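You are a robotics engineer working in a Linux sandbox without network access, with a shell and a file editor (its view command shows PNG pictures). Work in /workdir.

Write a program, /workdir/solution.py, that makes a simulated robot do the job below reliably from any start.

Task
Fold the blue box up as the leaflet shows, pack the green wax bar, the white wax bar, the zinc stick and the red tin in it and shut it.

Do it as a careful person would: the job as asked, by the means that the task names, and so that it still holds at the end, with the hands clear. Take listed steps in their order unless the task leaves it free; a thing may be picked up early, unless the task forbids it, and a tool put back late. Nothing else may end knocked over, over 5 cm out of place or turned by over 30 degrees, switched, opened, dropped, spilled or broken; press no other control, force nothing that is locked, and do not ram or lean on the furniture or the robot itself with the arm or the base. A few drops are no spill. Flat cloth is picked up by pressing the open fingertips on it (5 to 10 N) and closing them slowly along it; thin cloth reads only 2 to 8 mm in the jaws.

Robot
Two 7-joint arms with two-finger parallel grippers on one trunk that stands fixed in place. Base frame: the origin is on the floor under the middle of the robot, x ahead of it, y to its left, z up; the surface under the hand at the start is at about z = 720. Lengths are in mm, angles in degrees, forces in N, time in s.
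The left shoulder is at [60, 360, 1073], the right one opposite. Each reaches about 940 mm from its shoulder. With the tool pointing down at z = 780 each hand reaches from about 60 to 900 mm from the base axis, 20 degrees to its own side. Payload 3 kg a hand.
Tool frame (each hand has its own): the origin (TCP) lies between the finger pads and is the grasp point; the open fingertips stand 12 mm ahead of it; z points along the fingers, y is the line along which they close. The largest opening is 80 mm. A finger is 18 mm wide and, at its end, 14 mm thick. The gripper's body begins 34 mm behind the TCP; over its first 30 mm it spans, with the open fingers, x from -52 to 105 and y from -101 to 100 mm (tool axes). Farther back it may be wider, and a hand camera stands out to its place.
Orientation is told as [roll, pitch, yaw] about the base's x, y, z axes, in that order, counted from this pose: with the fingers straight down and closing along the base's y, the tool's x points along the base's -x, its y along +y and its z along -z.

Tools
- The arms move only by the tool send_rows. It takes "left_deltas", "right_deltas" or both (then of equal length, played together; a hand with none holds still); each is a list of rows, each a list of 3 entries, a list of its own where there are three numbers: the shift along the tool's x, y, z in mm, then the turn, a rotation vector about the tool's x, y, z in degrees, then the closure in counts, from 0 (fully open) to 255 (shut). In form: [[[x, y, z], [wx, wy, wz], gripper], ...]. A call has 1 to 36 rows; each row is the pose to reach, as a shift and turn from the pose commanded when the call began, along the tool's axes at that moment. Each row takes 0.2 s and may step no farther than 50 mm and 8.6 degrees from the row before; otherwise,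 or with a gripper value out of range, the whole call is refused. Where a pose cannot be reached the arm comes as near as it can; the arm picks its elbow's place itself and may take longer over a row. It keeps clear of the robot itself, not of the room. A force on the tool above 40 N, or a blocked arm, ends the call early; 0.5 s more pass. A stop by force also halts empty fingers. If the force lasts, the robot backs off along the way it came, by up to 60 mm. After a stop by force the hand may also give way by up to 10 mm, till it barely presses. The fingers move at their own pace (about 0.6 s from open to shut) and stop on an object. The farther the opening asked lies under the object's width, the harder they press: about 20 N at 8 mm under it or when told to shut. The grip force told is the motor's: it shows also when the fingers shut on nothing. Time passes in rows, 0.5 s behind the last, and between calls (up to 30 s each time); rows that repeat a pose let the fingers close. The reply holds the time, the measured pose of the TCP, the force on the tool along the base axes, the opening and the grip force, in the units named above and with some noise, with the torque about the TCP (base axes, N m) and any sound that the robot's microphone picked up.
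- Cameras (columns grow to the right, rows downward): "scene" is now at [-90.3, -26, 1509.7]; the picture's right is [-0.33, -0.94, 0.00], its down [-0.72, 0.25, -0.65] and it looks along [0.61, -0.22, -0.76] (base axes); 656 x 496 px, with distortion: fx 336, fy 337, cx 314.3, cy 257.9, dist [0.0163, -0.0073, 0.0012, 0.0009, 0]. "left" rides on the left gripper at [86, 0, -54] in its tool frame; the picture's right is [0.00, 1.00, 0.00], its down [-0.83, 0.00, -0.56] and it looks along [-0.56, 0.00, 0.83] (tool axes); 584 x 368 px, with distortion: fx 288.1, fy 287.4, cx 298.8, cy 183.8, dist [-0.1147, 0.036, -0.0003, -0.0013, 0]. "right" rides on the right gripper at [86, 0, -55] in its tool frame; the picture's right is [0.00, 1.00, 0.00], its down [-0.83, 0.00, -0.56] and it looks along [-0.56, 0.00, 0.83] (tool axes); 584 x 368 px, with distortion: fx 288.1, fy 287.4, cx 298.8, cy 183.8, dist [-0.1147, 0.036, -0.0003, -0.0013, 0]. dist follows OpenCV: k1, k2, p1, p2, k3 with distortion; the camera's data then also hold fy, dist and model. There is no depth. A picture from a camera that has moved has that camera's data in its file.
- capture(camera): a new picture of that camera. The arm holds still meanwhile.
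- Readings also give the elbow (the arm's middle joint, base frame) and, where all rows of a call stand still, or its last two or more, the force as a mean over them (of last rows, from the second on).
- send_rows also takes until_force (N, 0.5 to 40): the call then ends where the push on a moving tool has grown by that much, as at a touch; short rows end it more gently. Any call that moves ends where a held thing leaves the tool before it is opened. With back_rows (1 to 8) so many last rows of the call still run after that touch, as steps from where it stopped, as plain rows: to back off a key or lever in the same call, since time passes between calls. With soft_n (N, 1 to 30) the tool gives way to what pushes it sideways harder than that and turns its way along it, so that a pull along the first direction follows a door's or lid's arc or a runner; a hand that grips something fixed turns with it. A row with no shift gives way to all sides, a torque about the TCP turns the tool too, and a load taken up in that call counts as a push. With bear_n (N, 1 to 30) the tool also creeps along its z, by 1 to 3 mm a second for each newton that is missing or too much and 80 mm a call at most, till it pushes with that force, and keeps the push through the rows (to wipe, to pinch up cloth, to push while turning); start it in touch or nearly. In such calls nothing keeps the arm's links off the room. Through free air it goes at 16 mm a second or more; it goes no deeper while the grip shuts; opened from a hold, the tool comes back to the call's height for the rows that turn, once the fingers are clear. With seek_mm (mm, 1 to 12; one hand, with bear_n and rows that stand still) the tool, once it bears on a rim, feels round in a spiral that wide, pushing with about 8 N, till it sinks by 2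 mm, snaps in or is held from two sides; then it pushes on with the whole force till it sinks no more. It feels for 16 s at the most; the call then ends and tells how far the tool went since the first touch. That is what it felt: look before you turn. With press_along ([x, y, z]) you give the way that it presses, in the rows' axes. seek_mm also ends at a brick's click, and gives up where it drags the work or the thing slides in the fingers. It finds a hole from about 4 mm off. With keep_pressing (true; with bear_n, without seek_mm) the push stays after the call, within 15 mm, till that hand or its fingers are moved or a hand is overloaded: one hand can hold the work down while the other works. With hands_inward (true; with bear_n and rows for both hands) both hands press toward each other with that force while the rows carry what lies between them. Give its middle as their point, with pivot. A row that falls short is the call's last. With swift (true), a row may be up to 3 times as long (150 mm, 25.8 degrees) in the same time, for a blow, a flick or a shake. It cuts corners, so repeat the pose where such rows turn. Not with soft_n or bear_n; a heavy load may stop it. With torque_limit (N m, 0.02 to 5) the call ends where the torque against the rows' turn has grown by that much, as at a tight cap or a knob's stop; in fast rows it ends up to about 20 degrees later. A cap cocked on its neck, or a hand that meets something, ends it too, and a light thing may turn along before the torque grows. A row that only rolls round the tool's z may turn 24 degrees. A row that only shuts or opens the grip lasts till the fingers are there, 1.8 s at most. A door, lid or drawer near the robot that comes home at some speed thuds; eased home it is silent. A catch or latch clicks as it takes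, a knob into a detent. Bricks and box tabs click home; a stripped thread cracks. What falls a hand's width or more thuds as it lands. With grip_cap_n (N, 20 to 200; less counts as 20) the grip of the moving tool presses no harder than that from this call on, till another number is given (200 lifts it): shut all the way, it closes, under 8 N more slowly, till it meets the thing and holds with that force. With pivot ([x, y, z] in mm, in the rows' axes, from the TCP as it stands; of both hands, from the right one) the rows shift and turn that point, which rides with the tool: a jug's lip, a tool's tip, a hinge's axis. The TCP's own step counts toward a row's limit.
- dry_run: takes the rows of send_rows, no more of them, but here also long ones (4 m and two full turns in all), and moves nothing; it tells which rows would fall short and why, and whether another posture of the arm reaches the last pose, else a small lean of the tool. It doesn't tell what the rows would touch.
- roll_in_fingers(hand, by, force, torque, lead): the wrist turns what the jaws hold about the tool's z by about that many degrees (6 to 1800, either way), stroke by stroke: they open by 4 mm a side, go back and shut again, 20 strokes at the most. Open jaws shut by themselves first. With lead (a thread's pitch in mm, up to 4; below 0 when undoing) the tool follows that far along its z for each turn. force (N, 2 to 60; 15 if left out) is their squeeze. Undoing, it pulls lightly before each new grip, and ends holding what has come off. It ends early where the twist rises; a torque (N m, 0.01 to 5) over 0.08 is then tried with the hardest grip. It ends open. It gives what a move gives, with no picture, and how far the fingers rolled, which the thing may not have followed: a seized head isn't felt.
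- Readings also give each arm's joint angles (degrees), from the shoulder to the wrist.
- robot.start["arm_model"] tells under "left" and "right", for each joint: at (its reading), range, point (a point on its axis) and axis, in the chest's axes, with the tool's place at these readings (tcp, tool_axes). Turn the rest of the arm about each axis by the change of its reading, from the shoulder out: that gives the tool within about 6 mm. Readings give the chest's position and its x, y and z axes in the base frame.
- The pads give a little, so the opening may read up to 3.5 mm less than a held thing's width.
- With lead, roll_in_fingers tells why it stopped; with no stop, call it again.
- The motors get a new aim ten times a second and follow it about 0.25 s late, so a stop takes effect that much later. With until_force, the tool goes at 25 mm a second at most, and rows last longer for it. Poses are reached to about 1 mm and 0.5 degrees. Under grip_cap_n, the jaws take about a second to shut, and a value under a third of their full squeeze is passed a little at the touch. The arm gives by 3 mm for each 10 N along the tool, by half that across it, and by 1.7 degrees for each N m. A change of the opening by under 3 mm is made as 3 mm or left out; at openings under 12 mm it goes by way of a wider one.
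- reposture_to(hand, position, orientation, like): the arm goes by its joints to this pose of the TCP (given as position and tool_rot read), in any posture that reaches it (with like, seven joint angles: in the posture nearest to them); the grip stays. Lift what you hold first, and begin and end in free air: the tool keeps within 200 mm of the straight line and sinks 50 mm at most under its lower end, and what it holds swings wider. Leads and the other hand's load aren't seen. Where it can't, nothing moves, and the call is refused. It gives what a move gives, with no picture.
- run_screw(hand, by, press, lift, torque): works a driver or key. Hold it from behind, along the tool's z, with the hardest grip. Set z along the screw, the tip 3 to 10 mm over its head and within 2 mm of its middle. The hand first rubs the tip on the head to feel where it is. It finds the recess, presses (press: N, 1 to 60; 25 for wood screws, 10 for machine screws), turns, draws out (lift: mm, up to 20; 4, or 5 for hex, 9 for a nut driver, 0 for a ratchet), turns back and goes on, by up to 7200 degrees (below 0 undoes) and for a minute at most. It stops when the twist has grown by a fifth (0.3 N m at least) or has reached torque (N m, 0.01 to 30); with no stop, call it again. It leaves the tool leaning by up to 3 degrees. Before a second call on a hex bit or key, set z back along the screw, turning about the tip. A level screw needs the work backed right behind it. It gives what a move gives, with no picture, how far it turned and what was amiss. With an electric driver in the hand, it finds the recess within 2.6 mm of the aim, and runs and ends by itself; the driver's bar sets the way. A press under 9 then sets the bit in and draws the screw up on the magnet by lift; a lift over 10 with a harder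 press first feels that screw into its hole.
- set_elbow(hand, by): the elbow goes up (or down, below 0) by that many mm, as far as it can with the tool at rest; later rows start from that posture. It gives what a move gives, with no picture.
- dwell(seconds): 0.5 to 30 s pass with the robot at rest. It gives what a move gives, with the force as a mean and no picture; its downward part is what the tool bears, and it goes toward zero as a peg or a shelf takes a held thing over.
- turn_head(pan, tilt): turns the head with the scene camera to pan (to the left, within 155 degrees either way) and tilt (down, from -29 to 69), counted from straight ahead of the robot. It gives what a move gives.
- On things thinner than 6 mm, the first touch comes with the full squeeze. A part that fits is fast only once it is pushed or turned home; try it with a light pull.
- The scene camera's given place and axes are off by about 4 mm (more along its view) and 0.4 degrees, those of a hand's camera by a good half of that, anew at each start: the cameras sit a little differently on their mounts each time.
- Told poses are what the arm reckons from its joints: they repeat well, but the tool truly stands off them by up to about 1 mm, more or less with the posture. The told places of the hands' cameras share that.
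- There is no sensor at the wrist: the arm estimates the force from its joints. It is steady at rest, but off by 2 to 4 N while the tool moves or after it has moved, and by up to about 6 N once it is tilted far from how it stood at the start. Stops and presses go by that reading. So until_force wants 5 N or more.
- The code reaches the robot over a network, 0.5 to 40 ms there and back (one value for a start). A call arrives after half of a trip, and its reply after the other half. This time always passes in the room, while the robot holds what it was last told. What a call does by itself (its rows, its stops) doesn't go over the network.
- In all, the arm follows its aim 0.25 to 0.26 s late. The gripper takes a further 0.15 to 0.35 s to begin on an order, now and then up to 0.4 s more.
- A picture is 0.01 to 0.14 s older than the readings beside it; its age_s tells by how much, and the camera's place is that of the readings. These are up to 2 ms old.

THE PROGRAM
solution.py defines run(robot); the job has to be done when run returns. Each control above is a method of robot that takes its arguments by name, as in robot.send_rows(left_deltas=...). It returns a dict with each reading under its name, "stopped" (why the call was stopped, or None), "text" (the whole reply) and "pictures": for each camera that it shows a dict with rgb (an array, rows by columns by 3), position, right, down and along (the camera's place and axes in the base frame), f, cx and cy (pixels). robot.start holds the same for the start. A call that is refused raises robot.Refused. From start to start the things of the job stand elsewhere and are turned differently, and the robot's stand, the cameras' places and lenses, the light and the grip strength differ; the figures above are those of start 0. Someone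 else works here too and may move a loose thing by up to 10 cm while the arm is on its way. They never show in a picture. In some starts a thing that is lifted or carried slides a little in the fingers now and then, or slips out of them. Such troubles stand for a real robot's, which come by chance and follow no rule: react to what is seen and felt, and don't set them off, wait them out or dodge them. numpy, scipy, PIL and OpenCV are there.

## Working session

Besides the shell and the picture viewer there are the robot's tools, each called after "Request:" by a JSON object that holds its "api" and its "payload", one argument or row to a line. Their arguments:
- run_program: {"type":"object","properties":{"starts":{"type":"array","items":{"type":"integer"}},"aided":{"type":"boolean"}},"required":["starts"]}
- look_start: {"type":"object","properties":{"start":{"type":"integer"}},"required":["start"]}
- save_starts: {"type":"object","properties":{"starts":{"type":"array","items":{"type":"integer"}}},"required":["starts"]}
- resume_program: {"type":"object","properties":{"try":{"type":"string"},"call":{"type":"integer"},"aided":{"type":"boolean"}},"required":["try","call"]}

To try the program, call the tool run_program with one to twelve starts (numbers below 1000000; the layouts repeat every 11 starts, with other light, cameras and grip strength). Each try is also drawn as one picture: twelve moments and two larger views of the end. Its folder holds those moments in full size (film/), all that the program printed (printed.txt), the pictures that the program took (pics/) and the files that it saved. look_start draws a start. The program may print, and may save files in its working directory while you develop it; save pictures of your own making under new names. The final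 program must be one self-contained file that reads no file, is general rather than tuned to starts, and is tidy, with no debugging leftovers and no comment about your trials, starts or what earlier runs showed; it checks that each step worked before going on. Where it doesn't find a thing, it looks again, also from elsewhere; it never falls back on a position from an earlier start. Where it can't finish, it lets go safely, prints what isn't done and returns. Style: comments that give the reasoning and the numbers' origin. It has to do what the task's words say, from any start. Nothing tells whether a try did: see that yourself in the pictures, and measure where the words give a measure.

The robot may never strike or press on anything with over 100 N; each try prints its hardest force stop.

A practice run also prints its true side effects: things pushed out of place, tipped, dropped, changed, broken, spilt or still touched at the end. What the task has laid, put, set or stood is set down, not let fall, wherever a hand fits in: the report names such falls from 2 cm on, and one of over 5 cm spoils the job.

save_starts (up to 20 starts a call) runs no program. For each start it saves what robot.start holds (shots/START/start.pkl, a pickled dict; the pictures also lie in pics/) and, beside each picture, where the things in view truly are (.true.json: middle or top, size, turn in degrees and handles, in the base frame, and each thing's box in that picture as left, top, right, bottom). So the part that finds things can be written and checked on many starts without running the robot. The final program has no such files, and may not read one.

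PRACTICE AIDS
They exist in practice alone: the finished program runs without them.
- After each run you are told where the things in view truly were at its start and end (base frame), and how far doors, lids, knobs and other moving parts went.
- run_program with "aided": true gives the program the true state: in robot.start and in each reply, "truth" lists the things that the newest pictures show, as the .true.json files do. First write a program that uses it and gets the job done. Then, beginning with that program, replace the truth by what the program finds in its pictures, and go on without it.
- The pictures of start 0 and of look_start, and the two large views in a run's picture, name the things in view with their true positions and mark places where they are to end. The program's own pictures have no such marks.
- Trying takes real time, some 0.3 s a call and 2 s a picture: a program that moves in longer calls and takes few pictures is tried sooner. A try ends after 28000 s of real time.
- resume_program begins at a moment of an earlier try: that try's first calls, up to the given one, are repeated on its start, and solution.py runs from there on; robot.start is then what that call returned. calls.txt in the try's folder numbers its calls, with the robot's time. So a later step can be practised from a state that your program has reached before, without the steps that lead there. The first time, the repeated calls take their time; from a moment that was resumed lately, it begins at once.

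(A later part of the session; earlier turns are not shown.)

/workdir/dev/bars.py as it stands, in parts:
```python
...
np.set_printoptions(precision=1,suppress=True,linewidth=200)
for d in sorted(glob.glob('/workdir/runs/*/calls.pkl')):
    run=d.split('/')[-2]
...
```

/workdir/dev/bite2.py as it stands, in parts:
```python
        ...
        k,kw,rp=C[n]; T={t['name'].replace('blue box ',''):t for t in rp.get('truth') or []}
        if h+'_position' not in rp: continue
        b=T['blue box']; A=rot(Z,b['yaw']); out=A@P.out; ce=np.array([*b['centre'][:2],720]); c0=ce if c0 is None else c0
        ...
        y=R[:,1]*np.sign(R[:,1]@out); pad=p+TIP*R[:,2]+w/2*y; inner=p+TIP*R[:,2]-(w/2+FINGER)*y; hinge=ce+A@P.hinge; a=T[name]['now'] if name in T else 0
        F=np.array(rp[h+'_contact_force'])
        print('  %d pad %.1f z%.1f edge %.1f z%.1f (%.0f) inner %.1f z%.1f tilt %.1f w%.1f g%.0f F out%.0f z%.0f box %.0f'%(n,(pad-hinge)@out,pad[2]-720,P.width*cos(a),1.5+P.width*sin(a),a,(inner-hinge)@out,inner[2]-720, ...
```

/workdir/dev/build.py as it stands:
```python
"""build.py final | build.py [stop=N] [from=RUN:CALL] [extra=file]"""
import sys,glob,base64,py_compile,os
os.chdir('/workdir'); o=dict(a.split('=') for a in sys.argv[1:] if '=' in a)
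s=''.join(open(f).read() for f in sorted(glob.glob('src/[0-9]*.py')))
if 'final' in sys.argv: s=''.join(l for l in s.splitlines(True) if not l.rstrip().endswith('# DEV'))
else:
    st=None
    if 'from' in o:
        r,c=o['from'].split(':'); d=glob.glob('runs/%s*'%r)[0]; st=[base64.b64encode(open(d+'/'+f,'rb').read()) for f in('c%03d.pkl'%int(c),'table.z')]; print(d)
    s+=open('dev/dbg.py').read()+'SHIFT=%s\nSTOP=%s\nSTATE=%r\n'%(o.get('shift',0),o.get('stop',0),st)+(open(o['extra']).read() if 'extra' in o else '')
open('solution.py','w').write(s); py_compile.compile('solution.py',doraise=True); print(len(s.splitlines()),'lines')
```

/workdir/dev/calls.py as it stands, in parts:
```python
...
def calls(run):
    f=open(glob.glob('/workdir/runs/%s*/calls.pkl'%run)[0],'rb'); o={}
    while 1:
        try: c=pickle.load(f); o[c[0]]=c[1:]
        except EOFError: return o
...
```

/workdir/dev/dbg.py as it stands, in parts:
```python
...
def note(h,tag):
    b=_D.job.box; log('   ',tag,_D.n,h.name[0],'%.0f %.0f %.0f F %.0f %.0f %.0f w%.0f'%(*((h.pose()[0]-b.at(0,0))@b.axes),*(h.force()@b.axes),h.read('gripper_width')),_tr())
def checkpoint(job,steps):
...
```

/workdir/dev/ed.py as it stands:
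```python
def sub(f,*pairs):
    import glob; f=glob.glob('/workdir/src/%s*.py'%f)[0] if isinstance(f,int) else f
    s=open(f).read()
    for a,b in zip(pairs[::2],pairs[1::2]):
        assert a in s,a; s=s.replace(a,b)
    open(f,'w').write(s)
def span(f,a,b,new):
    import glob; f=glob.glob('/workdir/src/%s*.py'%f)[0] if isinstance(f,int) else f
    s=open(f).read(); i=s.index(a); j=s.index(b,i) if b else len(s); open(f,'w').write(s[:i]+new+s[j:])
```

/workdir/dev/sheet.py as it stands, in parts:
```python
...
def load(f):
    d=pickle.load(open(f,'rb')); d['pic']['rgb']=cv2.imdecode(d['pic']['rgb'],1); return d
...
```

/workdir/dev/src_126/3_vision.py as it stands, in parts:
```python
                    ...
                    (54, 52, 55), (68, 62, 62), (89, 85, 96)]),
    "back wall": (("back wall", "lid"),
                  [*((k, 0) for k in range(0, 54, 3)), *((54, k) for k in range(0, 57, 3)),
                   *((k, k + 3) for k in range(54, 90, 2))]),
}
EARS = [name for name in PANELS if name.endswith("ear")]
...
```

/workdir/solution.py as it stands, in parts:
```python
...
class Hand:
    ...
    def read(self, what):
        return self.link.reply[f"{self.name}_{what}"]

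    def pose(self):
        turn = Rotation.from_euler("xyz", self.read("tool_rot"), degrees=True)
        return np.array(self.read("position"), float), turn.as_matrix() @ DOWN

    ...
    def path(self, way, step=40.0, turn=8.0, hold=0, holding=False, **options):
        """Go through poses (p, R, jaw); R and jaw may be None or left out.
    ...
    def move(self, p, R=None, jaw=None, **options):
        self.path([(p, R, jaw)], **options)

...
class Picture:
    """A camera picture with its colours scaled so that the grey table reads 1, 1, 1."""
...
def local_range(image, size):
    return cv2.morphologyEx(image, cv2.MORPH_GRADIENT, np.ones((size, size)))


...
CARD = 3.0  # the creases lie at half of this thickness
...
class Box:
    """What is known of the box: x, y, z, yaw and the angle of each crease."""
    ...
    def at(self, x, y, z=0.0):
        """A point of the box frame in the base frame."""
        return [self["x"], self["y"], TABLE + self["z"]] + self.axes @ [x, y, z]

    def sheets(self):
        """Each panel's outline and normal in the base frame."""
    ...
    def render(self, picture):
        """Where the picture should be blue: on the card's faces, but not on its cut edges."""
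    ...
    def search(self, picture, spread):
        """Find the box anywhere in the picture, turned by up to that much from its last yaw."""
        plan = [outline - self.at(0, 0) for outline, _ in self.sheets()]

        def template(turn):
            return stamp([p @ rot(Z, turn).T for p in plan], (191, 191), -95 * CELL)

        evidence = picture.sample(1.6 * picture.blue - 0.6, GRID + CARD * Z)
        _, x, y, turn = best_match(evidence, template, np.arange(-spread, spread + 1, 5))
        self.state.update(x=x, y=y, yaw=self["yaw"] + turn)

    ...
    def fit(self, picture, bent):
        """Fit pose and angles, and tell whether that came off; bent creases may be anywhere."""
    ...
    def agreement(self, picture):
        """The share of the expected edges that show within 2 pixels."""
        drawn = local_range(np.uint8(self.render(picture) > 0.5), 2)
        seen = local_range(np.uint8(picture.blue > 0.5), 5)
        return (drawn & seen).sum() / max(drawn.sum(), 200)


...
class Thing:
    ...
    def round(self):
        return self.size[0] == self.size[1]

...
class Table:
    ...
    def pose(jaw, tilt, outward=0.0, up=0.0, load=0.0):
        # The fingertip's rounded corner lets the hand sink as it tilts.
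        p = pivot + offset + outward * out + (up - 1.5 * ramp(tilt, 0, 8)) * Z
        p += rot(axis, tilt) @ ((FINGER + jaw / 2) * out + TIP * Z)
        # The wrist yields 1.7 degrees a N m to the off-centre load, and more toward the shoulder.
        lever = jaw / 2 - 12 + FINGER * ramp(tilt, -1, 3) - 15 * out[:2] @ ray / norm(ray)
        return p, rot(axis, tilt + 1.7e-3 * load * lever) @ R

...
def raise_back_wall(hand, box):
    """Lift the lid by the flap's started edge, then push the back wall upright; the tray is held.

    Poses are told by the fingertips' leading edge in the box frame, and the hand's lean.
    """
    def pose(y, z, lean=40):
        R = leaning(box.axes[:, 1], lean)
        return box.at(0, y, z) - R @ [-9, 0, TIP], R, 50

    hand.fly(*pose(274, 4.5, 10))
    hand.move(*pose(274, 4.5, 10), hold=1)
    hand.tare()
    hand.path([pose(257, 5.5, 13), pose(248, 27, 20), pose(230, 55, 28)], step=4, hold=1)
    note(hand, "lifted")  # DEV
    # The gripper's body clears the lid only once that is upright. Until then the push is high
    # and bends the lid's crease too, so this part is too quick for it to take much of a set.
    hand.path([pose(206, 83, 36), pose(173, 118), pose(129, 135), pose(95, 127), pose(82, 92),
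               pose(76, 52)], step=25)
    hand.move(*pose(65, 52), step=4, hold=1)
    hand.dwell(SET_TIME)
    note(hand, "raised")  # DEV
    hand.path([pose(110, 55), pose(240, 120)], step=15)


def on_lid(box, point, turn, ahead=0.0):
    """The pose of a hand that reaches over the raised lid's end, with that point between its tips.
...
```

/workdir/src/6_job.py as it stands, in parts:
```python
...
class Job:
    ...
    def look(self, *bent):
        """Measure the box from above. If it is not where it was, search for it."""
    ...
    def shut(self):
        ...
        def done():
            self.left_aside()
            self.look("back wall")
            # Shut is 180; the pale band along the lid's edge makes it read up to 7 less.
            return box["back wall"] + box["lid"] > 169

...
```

Request:
{"api": "resume_program", "payload": {
  "try": "118_start250",
  "call": 361,
  "aided": true
}}

```text
start 250: the program ran to its end; ended at 809 s after 53 calls; force stops 0; side effects: none; picture: runs/136_start250/film.png
truly, at the start (base frame, mm): blue box middle [637.0, -303.0, 721.0], turned -91.0 degrees; green wax bar middle [463.0, -51.0, 732.0], turned 23.0 degrees; blue box inside top [639.0, -303.0, 723.0], turned -91.0 degrees; white wax bar middle [595.0, -18.0, 732.0], turned -58.0 degrees; zinc stick middle [639.0, -587.0, 733.0], turned 74.0 degrees; red tin middle [644.0, -488.0, 731.0], turned 134.0 degrees; blue box left front ear middle [550.0, -191.0, 721.0], turned to 0.0 degrees (shut 90.0, open 0.0); blue box left side middle [640.0, -192.0, 721.0], turned to 0.0 degrees (shut 90.0, open 0.0); blue box right front ear middle [545.0, -412.0, 721.0], turned to 0.0 degrees (shut 90.0, open 0.0); leaflet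 middle [820.0, 121.0, 853.0], turned -78.0 degrees; blue box left back ear middle [728.0, -194.0, 721.0], turned to 0.0 degrees (shut 90.0, open 0.0); blue box inner wall middle [503.0, -301.0, 721.0], turned to 0.0 degrees (shut 90.0, open 0.0); blue box wall top middle [526.0, -301.0, 721.0], turned to -0.0 degrees (shut 90.0, open 0.0); blue box front wall middle [548.0, -301.0, 721.0], turned to -0.0 degrees (shut 90.0, open 0.0); blue box right side middle [635.0, -414.0, 721.0], turned to 0.0 degrees (shut 90.0, open 0.0); blue box left lid wing middle [814.0, -206.0, 721.0], turned to 0.0 degrees (shut 90.0, open 0.0)
truly, at the end (base frame, mm): blue box middle [545.0, -184.0, 721.0], turned -160.0 degrees; green wax bar middle [402.0, 11.0, 732.0], turned 32.0 degrees; blue box inside top [545.0, -185.0, 723.0], turned -160.0 degrees; white wax bar middle [572.0, 47.0, 732.0], turned -52.0 degrees; zinc stick middle [502.0, 127.0, 733.0], turned 173.0 degrees; red tin middle [402.0, 119.0, 731.0], turned -159.0 degrees; blue box lid flap middle [608.0, -357.0, 860.0], turned to 29.7 degrees (shut 90.0, open 0.0); blue box left lid wing middle [688.0, -281.0, 800.0], turned to 0.1 degrees (shut 90.0, open 0.0); blue box lid middle [592.0, -314.0, 798.0], turned to 2.1 degrees (shut 90.0, open 0.0); blue box left back ear middle [632.0, -220.0, 741.0], turned to 94.0 degrees (shut 90.0, open 0.0); blue box right lid wing middle [497.0, -350.0, 800.0], turned to 0.1 degrees (shut 90.0, open 0.0); blue box back wall middle [573.0, -262.0, 736.0], turned to 46.4 degrees (shut 90.0, open 0.0); blue box left side middle [630.0, -153.0, 741.0], turned to 90.7 degrees (shut 90.0, open 0.0); blue box right back ear middle [502.0, -269.0, 741.0], turned to 91.9 degrees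 (shut 90.0, open 0.0); blue box wall top middle [522.0, -122.0, 761.0], turned to 88.0 degrees (shut 90.0, open 0.0); blue box left front ear middle [585.0, -99.0, 741.0], turned to 89.5 degrees (shut 90.0, open 0.0)
truly, parts that move: blue box left front ear turns from 90 (shut) to 0 (open) degrees: 0 at the start, 0 to 89.5 on the way, 89.5 at the end; blue box left side turns from 90 (shut) to 0 (open) degrees: 0 at the start, 0 to 90.7 on the way, 90.7 at the end; blue box right front ear turns from 90 (shut) to 0 (open) degrees: 0 at the start, 0 to 89.5 on the way, 89.5 at the end; blue box left back ear turns from 90 (shut) to 0 (open) degrees: 0 at the start, 0 to 98.5 on the way, 94 at the end; blue box inner wall turns from 90 (shut) to 0 (open) degrees: 0 at the start, 0 to 90.9 on the way, 90.9 at the end; blue box wall top turns from 90 (shut) to 0 (open) degrees: -0 at the start, -0 to 88 on the way, 88 at the end; blue box front wall turns from 90 (shut) to 0 (open) degrees: -0 at the start, -0 to 89.2 on the way, 89.2 at the end; blue box right side turns from 90 (shut) to 0 (open) degrees: 0 at the start, 0 to 88.9 on the way, 88.9 at the end
Stopped: the box does not look as it should. Not done: raise the back wall; fold the flap and the wings; pack the four things; shut the lid.
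```

```bash
cd /workdir; d=$(ls -d runs/136*); cut -c1-150 $d/log.txt | head -120
```

```text
##### raise the back wall call 361 t700
look 363 a0.99 ERR[ 2.1 -0.4 -0.2] Sl93 Sr90 FEl91 FEr84 F87 T85 I96 BEl98 BEr96 fl10 | [542 -209 -165] Sl91 Sr89 T88 BEl94 BEr92
== the back wall raised t702
    bite 371 r -0 226 14 F -1 8 25 w74 [542 -206 -165] I91
    lifted 1 375 r -0 221 23 F -2 7 26 w70  fl36
look 383 a0.99 fl22 | [540 -207 -165] fl17
== the back wall raised t742
    lifted 395 r -0 244 62 F -1 1 0 w50  FEr90 F89 B10 L10 fl43
    raised 398 r 0 82 56 F -1 7 2 w50  BEl98 BEr98 B91 L8
look 405 a0.29 ERR[ -2.1 -22.2  -0.4] Sr94 B54 L6 fl11 | [545 -184 -160] BEl94 BEr92 B46 L2 fl30
look 407 a0.09 ERR[ 6.  44.9  4.2] Sr81 B15 L0 fl23 | 
look 409 a0.57 ERR[-3.1  2.6  2. ] Sr93 B49 | 
look 414 a0.13 ERR[31.3  6.   9.1] Sl101 Sr90 B54 |  FEl90
Traceback (most recent call last):
  File "solution.py", line 1918, in run
    steps[0][1]()
    ~~~~~~~~~~~^^
  File "solution.py", line 1783, in raise_lid
    self.until("the back wall raised", done, act, tries=10)
    ~~~~~~~~~~^^^^^^^^^^^^^^^^^^^^^^^^^^^^^^^^^^^^^^^^^^^^^
  File "solution.py", line 1223, in until
    if done():
       ~~~~^^
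  File "solution.py", line 1768, in done
    self.look("back wall", "lid flap")
    ~~~~~~~~~^^^^^^^^^^^^^^^^^^^^^^^^^
  File "solution.py", line 1308, in look
    raise GiveUp("the box does not look as it should")
<run_path>.GiveUp: the box does not look as it should
```

```bash
cd /workdir; cat > dev/tr.py <<'E'
"""tr.py RUN from to : per call, box pose, hands and forces"""
import sys,glob,pickle,numpy as np
np.set_printoptions(precision=0,suppress=True,linewidth=200)
d=glob.glob('runs/%s*'%sys.argv[1])[0]; f=open(d+'/calls.pkl','rb'); a,b=map(int,sys.argv[2:4])
while 1:
    try: n,k,kw,r=pickle.load(f)
    except EOFError: break
    if not a<=n<=b: continue
    T={t['name'].replace('blue box ',''):t for t in r.get('truth') or []}; B=T.get('blue box')
    print(n,k[:4],'t%.0f'%r['time'],B and '[%.0f %.0f %.0f %.0f t%.0f]'%(*B['centre'],B['yaw'],B.get('tilt',0)),' '.join('%s%.0f'%(s,T[m]['now']) for s,m in(('B','back wall'),('L','lid'),('f','lid flap'),('l','left lid wing'),('r','right lid wing')) if m in T),
      *(h[0]+' %.0f %.0f %.0f F %.0f %.0f %.0f'%(*r[h+'_position'],*r[h+'_contact_force']) for h in('left','right')),'w%.0f'%r['right_gripper_width'])
E
python3 dev/tr.py 136 389 405; ls runs/136*/pics | head -20
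```

```text
389 send t756 [540 -207 721 -165 t0] B0 L0 l 540 -195 735 F -2 4 25 r 596 -420 970 F 1 -1 0 w80
390 send t757 [540 -207 721 -165 t0] B0 L0 l 540 -195 735 F -1 3 28 r 596 -420 970 F 1 -1 0 w80
391 send t758 [540 -207 721 -165 t0] B0 L0 l 540 -195 735 F 0 1 30 r 596 -420 970 F 1 -0 0 w80
392 send t759 [540 -207 721 -165 t0] B0 L0 l 540 -195 735 F 0 1 30 r 596 -420 970 F 1 -1 1 w50
393 repo t762 [540 -207 721 -165 t0] B0 f17 l 540 -195 735 F 0 2 30 r 612 -482 830 F 1 -1 2 w50
394 send t764 [540 -207 721 -165 t0] B0 f17 l 540 -195 735 F 0 1 30 r 612 -483 735 F 1 -1 -0 w50
395 send t768 [540 -207 721 -165 t0] B10 L10 f43 l 540 -195 735 F -0 2 30 r 602 -443 782 F 2 -2 -0 w50
396 send t771 [540 -207 721 -165 t0] B83 L6 l 540 -195 735 F -0 2 31 r 564 -295 776 F 4 -2 2 w50
397 send t772 [540 -207 721 -165 t0] B91 L8 l 540 -195 735 F -0 2 31 r 562 -287 776 F 4 -9 1 w50
398 dwel t780 [540 -207 721 -165 t0] B91 L8 l 540 -195 735 F -1 2 31 r 562 -287 776 F 3 -8 1 w50
399 send t783 [540 -207 721 -165 t0] B46 f30 l 540 -195 735 F -0 2 30 r 604 -453 844 F 3 1 -0 w50
400 send t785 [539 -206 721 -165 t0] B46 f30 l 540 -195 739 F -2 -0 0 r 605 -453 844 F 3 1 -0 w50
401 send t786 [539 -206 721 -165 t0] B46 L2 f30 l 540 -194 850 F -2 2 1 r 605 -453 844 F 3 1 0 w50
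402 repo t789 [539 -206 721 -165 t0] B46 L2 f30 l0 r0 l 410 331 1040 F 0 0 2 r 605 -453 843 F 0 2 -1 w50
403 send t790 [539 -206 721 -165 t0] B46 L2 f30 l0 r0 l 410 331 1040 F 0 0 2 r 605 -454 844 F 0 2 -1 w80
404 repo t793 [545 -184 721 -160 t0] B46 L2 f30 l0 r0 l 410 331 1040 F 0 -0 1 r 620 -363 977 F 2 0 0 w80
413_right.json
413_right.png
415_right.json
415_right.png
436_right.json
436_right.png
459_right.json
459_right.png
461_right.json
461_right.png
463_right.json
463_right.png
466_scene.json
466_scene.png
468_right.json
468_right.pngTraceback (most recent call last):
  File "/workdir/dev/tr.py", line 10, in <module>
    print(n,k[:4],'t%.0f'%r['time'],B and '[%.0f %.0f %.0f %.0f t%.0f]'%(*B['centre'],B['yaw'],B.get('tilt',0)),' '.join('%s%.0f'%(s,T[m]['now']) for s,m in(('B','back wall'),('L','lid'),('f','lid flap'),('l','left lid wing'),('r','right lid wing')) if m in T),
                          ~^^^^^^^^
KeyError: 'time'
```

```bash
cd /workdir; cat > dev/t_lid.py <<'E'
"""t_lid.py file.pkl [bent,...] [name=value ...]: refit a kept picture and draw it"""
import sys,os,pickle; sys.path.insert(0,'/workdir'); f=os.path.abspath(sys.argv[1]); os.chdir('/tmp')
import solution as S, numpy as np, cv2
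d=pickle.load(open(f,'rb')); d['pic']['rgb']=cv2.imdecode(d['pic']['rgb'],1); P=S.Picture(d['pic'],d['bias'])
b=S.Box(); b.state=dict(d['state'])
for a in sys.argv[3:]: k,v=a.split('='); b.state[k]=float(v)
ok=b.fit(P,[n for n in sys.argv[2].split(',') if n]); T=d['truth']
print(ok,'%.2f'%b.agreement(P),[round(b[k],1) for k in('x','y','yaw')],T and (T['blue box']['centre'],T['blue box']['yaw']))
for n in('back wall','lid','lid flap','left lid wing','right lid wing'): print(n,round(b[n]),n in T and T[n]['now'])
im=cv2.resize(d['pic']['rgb'][...,::-1],None,fx=2,fy=2); r=cv2.resize(b.render(P),None,fx=2,fy=2)
im[S.local_range(np.uint8(r>.5),2)>0]=(0,0,255); cv2.imwrite('/tmp/o.png',im)
E
python3 dev/t_lid.py runs/136*/d405_hand.pkl "back wall,lid flap" "back wall=42" "lid flap=28"
```

```text
False 0.34 [np.float64(543.7), np.float64(-203.5), np.float64(-160.3)] ([545.0, -184.0, 721.0], -160.0)
back wall 54 46.4
lid 3 2.1
lid flap 21 29.7
left lid wing 0 0.1
right lid wing 0 0.1
```

View /tmp/o.png

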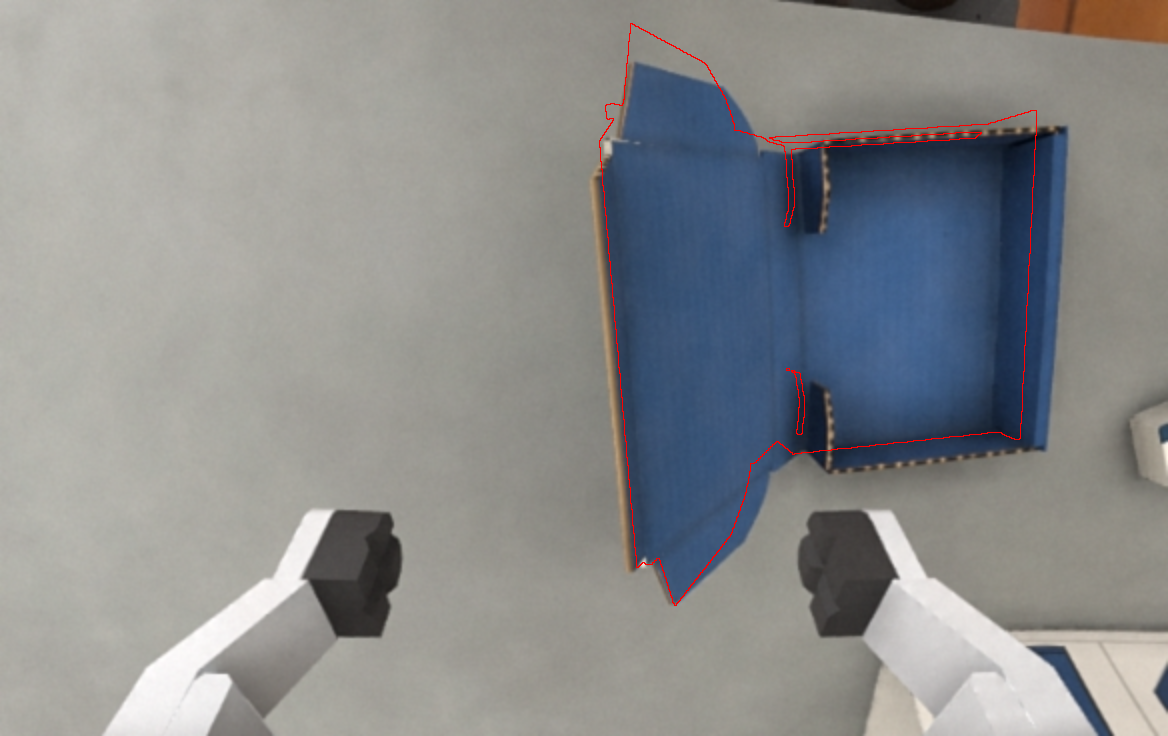

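```bash
cd /workdir; cat > /tmp/e2.py <<'E'
exec(open('dev/ed.py').read())
sub(3,'''        plan = [outline - self.at(0, 0) for outline, _ in self.sheets()]
''','''        rays = [outline - picture.eye for outline, _ in self.sheets()]
        eye = picture.eye - self.at(0, 0, CARD)
        plan = [eye - ray * eye[2] / ray[:, 2:] for ray in rays]  # as it shows against the table
''')
sub(5,'''    hand.path([pose(110, 55), pose(240, 120)], step=15)
''','''    hand.path([pose(110, 55), pose(240, 120)], step=15)
    hand.move(*pose(240, 230, 20))
    box.state["back wall"] = 45.0  # where the next look starts from
''')
E
python3 /tmp/e2.py; python3 dev/build.py stop=2 from=118_start250:361 shift=1
cat > /tmp/t.py <<'E'
import sys,os,pickle,glob; sys.path.insert(0,'/workdir'); os.chdir('/tmp')
import solution as S, numpy as np, cv2
for f in sorted(glob.glob('/workdir/runs/136*/d4*_*.pkl')):
  d=pickle.load(open(f,'rb')); d['pic']['rgb']=cv2.imdecode(d['pic']['rgb'],1); P=S.Picture(d['pic'],d['bias']*('hand' in f))
  for dx,dy,da in((5,-23,-5),(40,50,20),(-60,-40,-25)):
    b=S.Box(); b.state=dict(pickle.load(open(glob.glob('/workdir/runs/136*/d405*')[0],'rb'))['state']); b.state.update({'back wall':45,'x':545+dx,'y':-184+dy,'yaw':-160+da})
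    b.search(P,45); s=[round(b[k]) for k in('x','y','yaw')]; ok=b.fit(P,['back wall','lid flap'])
    print(f[-14:],s,ok,'%.2f'%b.agreement(P),[round(b[k]) for k in('x','y','yaw','back wall','lid','lid flap')])
E
python3 /tmp/t.py
```

```text
runs/118_start250
2003 lines
/d405_hand.pkl [546, -166, -160] False 0.57 [544, -173, -160, 43, 0, 38]
/d405_hand.pkl [531, -184, -160] False 0.24 [535, -182, -152, 48, 0, 25]
/d405_hand.pkl [561, -163, -160] False 0.07 [582, -181, -181, 49, 0, 19]
/d407_hand.pkl [543, -166, -160] False 0.45 [545, -175, -161, 43, 0, 32]
/d407_hand.pkl [531, -187, -160] False 0.16 [536, -197, -149, 54, 3, 12]
/d407_hand.pkl [558, -166, -160] False 0.30 [552, -176, -166, 46, 0, 27]
/d409_hand.pkl [543, -166, -160] False 0.62 [545, -177, -160, 45, 0, 31]
/d409_hand.pkl [531, -187, -160] False 0.20 [538, -195, -151, 54, 3, 9]
/d409_hand.pkl [558, -169, -160] True 0.90 [546, -183, -161, 49, 0, 27]
d412_scene.pkl [552, -172, -160] True 0.92 [556, -174, -161, 48, 0, 43]
d412_scene.pkl [552, -172, -155] True 0.89 [557, -175, -160, 45, 0, 49]
d412_scene.pkl [555, -187, -160] True 0.78 [556, -174, -161, 49, 0, 40]
/d414_hand.pkl [543, -172, -160] False 0.50 [543, -174, -160, 45, 0, 30]
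/d414_hand.pkl [531, -190, -160] False 0.10 [531, -195, -144, 49, 0, 28]
/d414_hand.pkl [552, -169, -160] False 0.25 [551, -171, -160, 45, 0, 29]
```

```bash
cd /workdir; cat > /tmp/e3.py <<'E'
exec(open('dev/ed.py').read())
sub(3,'''    "back wall": (("back wall", "lid"),
                  [*((k, 0) for k in range(0, 54, 3)), *((54, k) for k in range(0, 57, 3)),
                   *((k, k + 3) for k in range(54, 90, 2))]),
''','''    "back wall": (("back wall",), [(k,) for k in range(0, 64, 3)]),
    "lid": (("back wall", "lid"),
            [*((k, 0) for k in range(0, 54, 3)), *((54, k) for k in range(0, 57, 3)),
             *((k, k + 3) for k in range(54, 90, 2))]),
''')
sub(6,'''            self.look("back wall")
            # Shut''','''            self.look("lid")
            # Shut''')
E
python3 /tmp/e3.py; python3 dev/build.py stop=2 from=118_start250:361 shift=1;python3 /tmp/t.py
```

```text
runs/118_start250
2004 lines
/d405_hand.pkl [546, -166, -160] True 0.95 [548, -185, -160, 48, 0, 34]
/d405_hand.pkl [531, -184, -160] True 0.86 [549, -185, -160, 50, 0, 26]
/d405_hand.pkl [561, -163, -160] True 0.84 [547, -186, -161, 50, 0, 24]
/d407_hand.pkl [543, -166, -160] True 0.97 [547, -184, -160, 49, 0, 30]
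/d407_hand.pkl [531, -187, -160] True 0.96 [547, -184, -160, 49, 0, 29]
/d407_hand.pkl [558, -166, -160] True 0.97 [547, -184, -160, 49, 0, 30]
/d409_hand.pkl [543, -166, -160] True 0.95 [547, -184, -160, 49, 0, 30]
/d409_hand.pkl [531, -187, -160] True 0.88 [547, -184, -160, 49, 0, 28]
/d409_hand.pkl [558, -169, -160] True 0.96 [547, -184, -160, 48, 0, 33]
d412_scene.pkl [552, -172, -160] True 0.93 [556, -174, -161, 48, 0, 42]
d412_scene.pkl [552, -172, -155] True 0.91 [556, -174, -161, 48, 0, 43]
d412_scene.pkl [555, -187, -160] True 0.91 [556, -174, -161, 49, 0, 41]
/d414_hand.pkl [543, -172, -160] True 0.98 [546, -186, -160, 50, 0, 27]
/d414_hand.pkl [531, -190, -160] True 0.98 [546, -186, -160, 50, 0, 28]
/d414_hand.pkl [552, -169, -160] True 0.98 [546, -186, -160, 50, 0, 27]
```

Request:
{"api": "resume_program", "payload": {
  "try": "118_start250",
  "call": 361,
  "aided": true
}}

```text
start 250: the program ran to its end; ended at 1651 s after 505 calls; force stops 0; side effects: none; picture: runs/137_start250/film.png
truly, at the start (base frame, mm): blue box middle [637.0, -303.0, 721.0], turned -91.0 degrees; green wax bar middle [463.0, -51.0, 732.0], turned 23.0 degrees; blue box inside top [639.0, -303.0, 723.0], turned -91.0 degrees; white wax bar middle [595.0, -18.0, 732.0], turned -58.0 degrees; zinc stick middle [639.0, -587.0, 733.0], turned 74.0 degrees; red tin middle [644.0, -488.0, 731.0], turned 134.0 degrees; blue box left front ear middle [550.0, -191.0, 721.0], turned to 0.0 degrees (shut 90.0, open 0.0); blue box left side middle [640.0, -192.0, 721.0], turned to 0.0 degrees (shut 90.0, open 0.0); blue box right front ear middle [545.0, -412.0, 721.0], turned to 0.0 degrees (shut 90.0, open 0.0); leaflet middle [820.0, 121.0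, 853.0], turned -78.0 degrees; blue box left back ear middle [728.0, -194.0, 721.0], turned to 0.0 degrees (shut 90.0, open 0.0); blue box inner wall middle [503.0, -301.0, 721.0], turned to 0.0 degrees (shut 90.0, open 0.0); blue box wall top middle [526.0, -301.0, 721.0], turned to -0.0 degrees (shut 90.0, open 0.0); blue box front wall middle [548.0, -301.0, 721.0], turned to -0.0 degrees (shut 90.0, open 0.0); blue box right side middle [635.0, -414.0, 721.0], turned to 0.0 degrees (shut 90.0, open 0.0); blue box left lid wing middle [814.0, -206.0, 721.0], turned to 0.0 degrees (shut 90.0, open 0.0)
truly, at the end (base frame, mm): blue box middle [539.0, -205.0, 721.0], turned -164.0 degrees; green wax bar middle [402.0, 11.0, 732.0], turned 32.0 degrees; blue box inside top [539.0, -206.0, 723.0], turned -164.0 degrees; white wax bar middle [572.0, 47.0, 732.0], turned -52.0 degrees; zinc stick middle [502.0, 127.0, 733.0], turned 173.0 degrees; red tin middle [402.0, 119.0, 731.0], turned -159.0 degrees; blue box lid flap middle [586.0, -372.0, 862.0], turned to 58.2 degrees (shut 90.0, open 0.0); blue box lid middle [576.0, -337.0, 799.0], turned to 2.7 degrees (shut 90.0, open 0.0); blue box left lid wing middle [674.0, -311.0, 801.0], turned to 0.1 degrees (shut 90.0, open 0.0); blue box right lid wing middle [492.0, -351.0, 810.0], turned to 96.5 degrees (shut 90.0, open 0.0); blue box left back ear middle [623.0, -247.0, 741.0], turned to 93.7 degrees (shut 90.0, open 0.0); blue box back wall middle [561.0, -284.0, 736.0], turned to 46.7 degrees (shut 90.0, open 0.0); blue box left side middle [626.0, -180.0, 741.0], turned to 90.6 degrees (shut 90.0, open 0.0); blue box wall top middle [520.0, -141.0, 761.0], turned to 87.9 degrees (shut 90.0, open 0.0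); blue box right back ear middle [489.0, -286.0, 741.0], turned to 91.7 degrees (shut 90.0, open 0.0); blue box inner wall middle [521.0, -145.0, 742.0], turned to 91.0 degrees (shut 90.0, open 0.0)
truly, parts that move: blue box left front ear turns from 90 (shut) to 0 (open) degrees: 0 at the start, 0 to 0 on the way, 0 at the end; blue box left side turns from 90 (shut) to 0 (open) degrees: 0 at the start, 0 to 90.7 on the way, 90.6 at the end; blue box right front ear turns from 90 (shut) to 0 (open) degrees: 0 at the start, 0 to 90.1 on the way, 89.5 at the end; blue box left back ear turns from 90 (shut) to 0 (open) degrees: 0 at the start, 0 to 99.4 on the way, 93.7 at the end; blue box inner wall turns from 90 (shut) to 0 (open) degrees: 0 at the start, 0 to 91 on the way, 91 at the end; blue box wall top turns from 90 (shut) to 0 (open) degrees: -0 at the start, -0 to 88 on the way, 87.9 at the end; blue box front wall turns from 90 (shut) to 0 (open) degrees: -0 at the start, -0 to 90.3 on the way, 89.2 at the end; blue box right side turns from 90 (shut) to 0 (open) degrees: 0 at the start, 0 to 88.9 on the way, 88.8 at the end
Stopped: could not get the left lid wing folded in. Not done: fold the flap and the wings; pack the four things; shut the lid.
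```

```bash
cd /workdir; d=$(ls -d runs/137*); cut -c1-130 $d/log.txt | head -130
```

```text
##### raise the back wall call 361 t700
look 363 a0.99 ERR[ 2.2 -0.5 -0.2] Sl93 Sr90 FEl91 FEr84 F87 T85 I96 BEl98 BEr96 fl10 | [542 -209 -165] Sl91 Sr89 T88 BEl94 BEr92
== the back wall raised t702
    bite 370 r -0 226 14 F 0 4 26 w74 [542 -206 -165] I91
    lifted 1 374 r -0 220 23 F -2 8 23 w70  fl36
look 382 a0.99 ERR[ 2.3 -0.6 -0.6] fl16 | [540 -205 -165] fl17
== the back wall raised t741
    lifted 394 r 0 243 62 F -1 1 -0 w50  FEr90 F89 B10 L11 fl43
    raised 397 r -0 82 56 F -1 7 2 w50  BEl99 BEr99 B91
look 405 a0.91 ERR[ 2.1 -1.7 -0.4] B50 fl28 |  BEl94 BEr92 B46 L3 fl29
##### fold the flap and the wings call 405 t794
look 407 a0.92 ERR[ 2.5 -1.4 -0.6] | 
== the lid flap folded in t795
    wall top 413 l 0 -70 56 F 2 -1 22 w80 
    pinched 418 r 0 181 152 F 1 1 0 w3 
    turned 420 r 0 189 114 F 3 1 0 w3  fl101
    left 423 r 0 151 197 F 0 2 -3 w30  fl59
look 430 a0.92 ERR[ 3.1 -2.6 -0.7] fl56 | 
look 432 a0.91 Wr4 fl61 | 
== the right lid wing folded in t844
    pinched 445 r 114 167 110 F -1 1 0 w2 [541 -207 -165]
    turned 447 r 96 147 128 F 4 -1 2 w2  B49 Wr72
    left 450 r 122 172 166 F -0 -1 -2 w30  B47 Wr41
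look 457 a0.92 Wr43 | 
== the right lid wing folded in t900
    straddled 469 r 100 165 124 F -1 2 -2 w62  B51
    sq25 470 r 96 164 125 F 0 0 -1 w53 
    sq45 471 r 91 158 127 F 1 1 -2 w53  Wr43
    sq62 472 r 88 157 130 F 3 0 -1 w54  Wr56
    sq78 473 r 84 156 131 F 6 1 -1 w54  Wr66
   ! 474 row 4 (right): the held thing left the tool
    sq93 475 r 80 155 131 F -0 -0 1 w49 [546 -204 -163] Wr49
    sq107 476 r 78 154 130 F 1 0 -2 w43 
    sq120 477 r 74 153 128 F 0 -0 -2 w37 
    sq133 478 r 73 152 125 F 1 2 -1 w30 
    sq146 479 r 70 153 123 F 2 1 -1 w22 
    sq159 480 r 69 153 120 F 2 3 -1 w14 [546 -202 -164]
    squeezed 481 r 69 153 120 F 2 3 -0 w14 
    left 487 r 107 225 160 F -2 1 -1 w54  B45
look 494 a0.89 ERR[ 2.4 -1.4 -0.2] Wr49 | 
== the right lid wing folded in t968
    straddled 506 r 99 166 124 F 1 -1 -0 w62 [547 -204 -164] B51
    sq25 507 r 95 164 123 F 1 -1 0 w54 
    sq45 508 r 91 160 126 F 0 0 0 w54 
    sq62 509 r 88 158 129 F 2 -1 -0 w54  Wr58
    sq78 510 r 83 156 130 F 5 0 3 w53  Wr72
   ! 511 row 3 (right): the held thing left the tool
    sq93 512 r 80 155 130 F 1 -1 2 w47 [551 -202 -161] Wr54
    sq107 513 r 77 155 129 F 2 3 0 w41  Wr48
    sq120 514 r 74 153 127 F 2 1 1 w37  Wr45
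    sq133 515 r 73 152 125 F 1 1 1 w30 
    sq146 516 r 71 152 122 F 1 0 1 w22 
    sq159 517 r 68 153 120 F 0 -0 1 w14 
    squeezed 518 r 68 153 120 F 1 0 1 w14 
    left 524 r 107 224 160 F 0 0 -1 w54  B47
look 531 a0.89 ERR[ 2.1 -0.1 -0.1] | 
== the right lid wing folded in t1036
    straddled 542 r 100 161 127 F 1 3 2 w62  B53
    sq25 543 r 95 159 127 F 2 2 -1 w53 
    sq45 544 r 92 155 129 F 1 4 1 w53  Wr48
    sq62 545 r 88 153 132 F 3 3 -2 w53 [553 -202 -161] Wr61
    sq78 546 r 84 151 134 F 4 4 1 w53  Wr74
    sq93 547 r 80 150 134 F 5 3 1 w48  Wr92
    sq107 548 r 77 150 133 F 5 2 1 w42  Wr106
   ! 549 row 3 (right): the held thing left the tool
    sq120 550 r 75 149 131 F 3 2 0 w37 [554 -201 -159] Wr112
    sq133 551 r 73 149 128 F 2 2 1 w28 [557 -198 -159] Wr126
   ! 552 row 3 (right): the held thing left the tool
    sq146 553 r 70 149 125 F 2 3 1 w22 [564 -194 -160] Wr130
   ! 554 row 2 (right): the held thing left the tool
    sq159 555 r 69 149 123 F 2 1 -0 w13 [572 -191 -163] B50 Wr148
    squeezed 556 r 69 149 123 F 2 2 -0 w13 
    left 562 r 106 219 166 F 2 -0 -1 w54 [577 -187 -162] B47 Wr88
look 569 a0.86 ERR[ 3.4 -0.7 -0.2] Wr87 | 
== the right lid wing folded in t1106
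== the box to where both arms reach it t1106
    towed 575 r -92 0 45 F -0 2 0 w2 [540 -198 -166]
look 580 a0.90 ERR[ 2.1 -1.9 -0.3] | 
    straddled 591 r 100 166 124 F 2 2 -2 w62  B50
    sq25 592 r 95 163 124 F 1 1 1 w53 
    sq45 593 r 91 160 127 F -0 0 -2 w53 
    sq62 594 r 88 157 129 F 1 0 -1 w53 
    sq78 595 r 83 157 131 F 0 -1 -2 w53 
    sq93 596 r 80 155 131 F -1 1 -1 w49  Wr92
    sq107 597 r 77 154 130 F 3 0 -1 w42  Wr107
    sq120 598 r 75 153 128 F 3 1 0 w36  Wr119
    sq133 599 r 73 153 125 F 3 2 2 w29  Wr133
   ! 600 row 3 (right): the held thing left the tool
    sq146 601 r 70 154 122 F 2 0 -0 w22  Wr145
    sq159 602 r 68 154 119 F 1 -1 -2 w13  Wr162
    squeezed 603 r 68 154 119 F 1 -1 -2 w13 
    left 609 r 106 226 159 F 0 0 -1 w54 [536 -202 -164] B47 Wr97
look 616 a0.89 Wr96 | 
look 618 a0.85 ERR[ 2.7 -1.5 -0.5] Wl69 | 
== the left lid wing folded in t1200
    straddled 630 r -100 164 126 F -1 1 -0 w62  B51
    sq25 631 r -95 162 125 F -2 -0 -2 w53 
    sq45 632 r -91 159 128 F -2 1 -3 w53 
    sq62 633 r -87 156 130 F -2 -2 -4 w53 
    sq78 634 r -82 155 132 F -2 -1 -1 w53 
    sq93 635 r -80 153 132 F -2 -1 -2 w49 
    sq107 636 r -77 153 131 F -1 1 0 w43 
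    sq120 637 r -74 152 129 F -3 1 1 w36 
    sq133 638 r -72 151 126 F -1 -2 -0 w29 
    sq146 639 r -70 152 124 F -2 -2 1 w22 
    sq159 640 r -68 152 121 F -3 -1 1 w14 
    squeezed 641 r -68 152 121 F -3 -1 1 w14 
    left 647 r -106 224 162 F -0 -2 -2 w54  B47
look 654 a0.87 ERR[ 2.6 -1.3 -0.4] Wl52 | 
== the left lid wing folded in t1265
    straddled 665 r -99 165 125 F 1 -1 -2 w62 [537 -204 -164] B51
    sq25 666 r -95 162 125 F 0 -2 -0 w53 
    sq45 667 r -91 158 128 F -0 -0 -2 w53 
    sq62 668 r -87 156 130 F -0 0 -1 w53 
    sq78 669 r -82 155 132 F -1 -1 -0 w53 
    sq93 670 r -80 154 132 F 1 -2 0 w49 
    sq107 671 r -77 153 130 F -1 -3 -1 w43 
    sq120 672 r -74 153 129 F -1 -2 0 w36 
    sq133 673 r -72 152 126 F -1 -2 0 w29 
    sq146 674 r -70 152 123 F -2 -2 -2 w22 
    sq159 675 r -69 152 121 F 1 -3 1 w14 
    squeezed 676 r -69 152 121 F 1 -2 1 w14 
    left 682 r -106 223 162 F -1 -4 0 w54  B47
look 689 a0.87 ERR[ 2.2 -1.1 -0.7] Wl59 | 
== the left lid wing folded in t1328
    straddled 701 r -99 165 124 F 5 3 -4 w62  B50
    sq25 702 r -95 163 125 F 2 1 -4 w53 
    sq45 703 r -91 159 128 F 2 1 -5 w53 
    sq62 704 r -87 157 130 F 1 1 -4 w53 
    sq78 705 r -82 155 132 F 1 1 -2 w53 
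```

```bash
cd /workdir; sed -i "s/    if not a<=n<=b: continue/    if not a<=n<=b or 'time' not in r: continue/" dev/tr.py; python3 dev/tr.py 137 466 478; python3 dev/tr.py 137 544 557;  python3 dev/tr.py 137 595 603; ls runs/137*/film; python3 dev/t_lid.py runs/137*/d618_hand.pkl "back wall,left lid wing"
```

```text
466 send t917 [542 -207 721 -165 t0] B46 L1 f59 l 541 -196 736 F -1 1 29 r 597 -420 970 F 3 -2 1 w62
467 repo t920 [542 -207 721 -165 t0] B46 L1 f59 l 541 -196 736 F -0 0 28 r 490 -460 970 F 2 -1 -0 w62
468 send t921 [542 -207 721 -165 t0] B46 f58 r41 l 541 -196 736 F -1 1 28 r 490 -460 859 F 2 0 1 w62
469 send t925 [542 -207 721 -165 t0] B51 f58 r41 l 541 -196 736 F -1 1 30 r 486 -391 844 F 4 -1 -1 w62
470 send t926 [542 -207 721 -165 t0] B51 f58 r41 l 541 -196 736 F -1 1 29 r 490 -389 845 F 1 0 -1 w53
471 send t927 [542 -207 721 -165 t0] B51 L2 f58 r43 l 541 -196 736 F -1 1 29 r 493 -383 847 F 1 -1 -2 w53
472 send t929 [542 -207 721 -165 t0] B51 L3 f58 r56 l 541 -196 736 F -1 1 29 r 496 -380 850 F -1 -1 -1 w54
473 send t930 [542 -207 721 -165 t0] B51 L3 f58 r66 l 541 -196 736 F -0 0 29 r 499 -378 851 F -4 -2 -0 w54
474 send t932 [546 -204 721 -163 t0] B50 f58 r50 l 541 -196 736 F -1 0 3 r 504 -377 852 F 3 0 0 w49
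475 send t932 [546 -204 721 -163 t0] B50 f58 r49 l 541 -196 736 F -1 1 4 r 504 -376 851 F 2 0 1 w49
476 send t934 [546 -204 721 -163 t0] B50 f58 r47 l 541 -196 736 F -1 1 3 r 506 -375 850 F 1 -0 -1 w43
477 send t935 [546 -204 721 -163 t0] B50 L3 f58 r47 l 541 -196 736 F -1 0 3 r 508 -373 848 F 1 1 -1 w37
478 send t936 [546 -203 721 -163 t0] B50 L3 f58 r47 l 541 -196 736 F -0 0 2 r 510 -372 845 F 2 -2 -0 w30
544 send t1062 [552 -202 721 -161 t0] B53 L3 f58 r48 l 551 -192 736 F 0 -0 28 r 518 -378 849 F 3 -2 0 w53
545 send t1064 [553 -202 721 -161 t0] B52 L3 f58 r61 l 551 -192 736 F 0 -0 28 r 520 -375 852 F 1 -2 -3 w53
546 send t1065 [553 -202 721 -161 t0] B52 L3 f58 r74 l 551 -192 736 F -0 0 28 r 524 -373 854 F 1 -3 0 w53
547 send t1066 [553 -202 721 -160 t0] B52 L4 f58 r92 l 551 -192 736 F 0 0 28 r 527 -370 854 F -0 -3 0 w48
548 send t1068 [553 -202 721 -160 t0] B52 L4 f58 r106 l 551 -192 736 F -0 0 28 r 529 -369 853 F -1 -1 0 w42
549 send t1069 [553 -202 721 -160 t0] B52 L4 f58 r112 l 551 -192 736 F -1 0 4 r 531 -368 851 F 2 -2 -0 w38
550 send t1071 [554 -201 721 -159 t0] B52 L4 f58 r112 l 551 -192 736 F -1 0 3 r 532 -367 851 F 1 -1 -0 w37
551 send t1072 [557 -198 721 -159 t0] B52 L4 f58 r126 l 551 -192 736 F -2 0 2 r 534 -366 848 F 2 -0 -0 w28
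552 send t1073 [560 -194 721 -159 t0] B51 L3 f58 r132 l 551 -192 736 F -1 0 3 r 536 -365 845 F 1 -2 1 w23
553 send t1075 [564 -194 721 -160 t0] B51 L3 f58 r130 l 551 -192 736 F -2 0 1 r 536 -366 846 F 2 -2 0 w22
554 send t1076 [567 -192 722 -161 t0] B51 L3 f58 r148 l 551 -192 736 F -2 0 1 r 536 -365 844 F 2 -2 2 w13
555 send t1077 [572 -191 722 -163 t0] B50 L3 f58 r148 l 551 -192 736 F -1 0 2 r 538 -366 843 F 1 -0 -1 w13
556 dwel t1085 [572 -191 722 -163 t0] B50 L3 f58 r148 l 551 -192 736 F -1 0 2 r 538 -366 843 F 1 -0 -1 w13
557 send t1087 [578 -188 721 -161 t0] B50 L3 f58 r93 l 551 -192 736 F -1 -0 2 r 535 -366 846 F 1 0 -1 w26
595 send t1157 [541 -198 721 -166 t0] B50 L2 f58 r88 l 540 -188 736 F -2 1 29 r 499 -371 851 F 3 0 -2 w53
596 send t1159 [541 -198 721 -166 t0] B50 L3 f58 r92 l 540 -188 736 F -2 1 29 r 501 -368 851 F 5 -1 -1 w49
597 send t1161 [541 -198 721 -166 t0] B50 L3 f58 r107 l 540 -188 736 F -2 1 29 r 504 -366 850 F 0 -2 -1 w42
598 send t1162 [541 -198 721 -166 t0] B50 L3 f58 r119 l 540 -188 736 F -2 1 29 r 505 -366 848 F 0 -2 -0 w36
599 send t1164 [541 -198 721 -166 t0] B50 L4 f58 r133 l 540 -188 736 F -2 1 29 r 508 -365 845 F 1 -3 2 w29
600 send t1166 [541 -198 721 -166 t0] B50 L3 f58 r145 l 540 -188 736 F -1 1 4 r 510 -364 843 F 2 -2 -1 w22
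601 send t1167 [541 -198 721 -166 t0] B50 L3 f58 r145 l 540 -188 736 F -0 1 3 r 510 -365 842 F 1 -1 -0 w22
602 send t1169 [539 -197 721 -165 t0] B50 L3 f58 r162 l 540 -188 736 F -0 0 3 r 512 -365 839 F 2 0 -2 w13
603 dwel t1176 [539 -197 721 -165 t0] B50 L3 f58 r162 l 540 -188 736 F 0 0 3 r 512 -365 839 F 2 0 -2 w13
00_700s.png
01_778s.png
02_820s.png
03_911s.png
04_959s.png
05_1069s.png
06_1126s.png
07_1249s.png
08_1315s.png
09_1462s.png
10_1541s.png
11_1651s.png
True 0.85 [np.float64(538.7), np.float64(-203.5), np.float64(-164.5)] ([536.0, -202.0, 721.0], -164.0)
back wall 48 46.6
lid 0 2.7
lid flap 64 58.4
left lid wing 69 0.1
right lid wing 96 96.6
```

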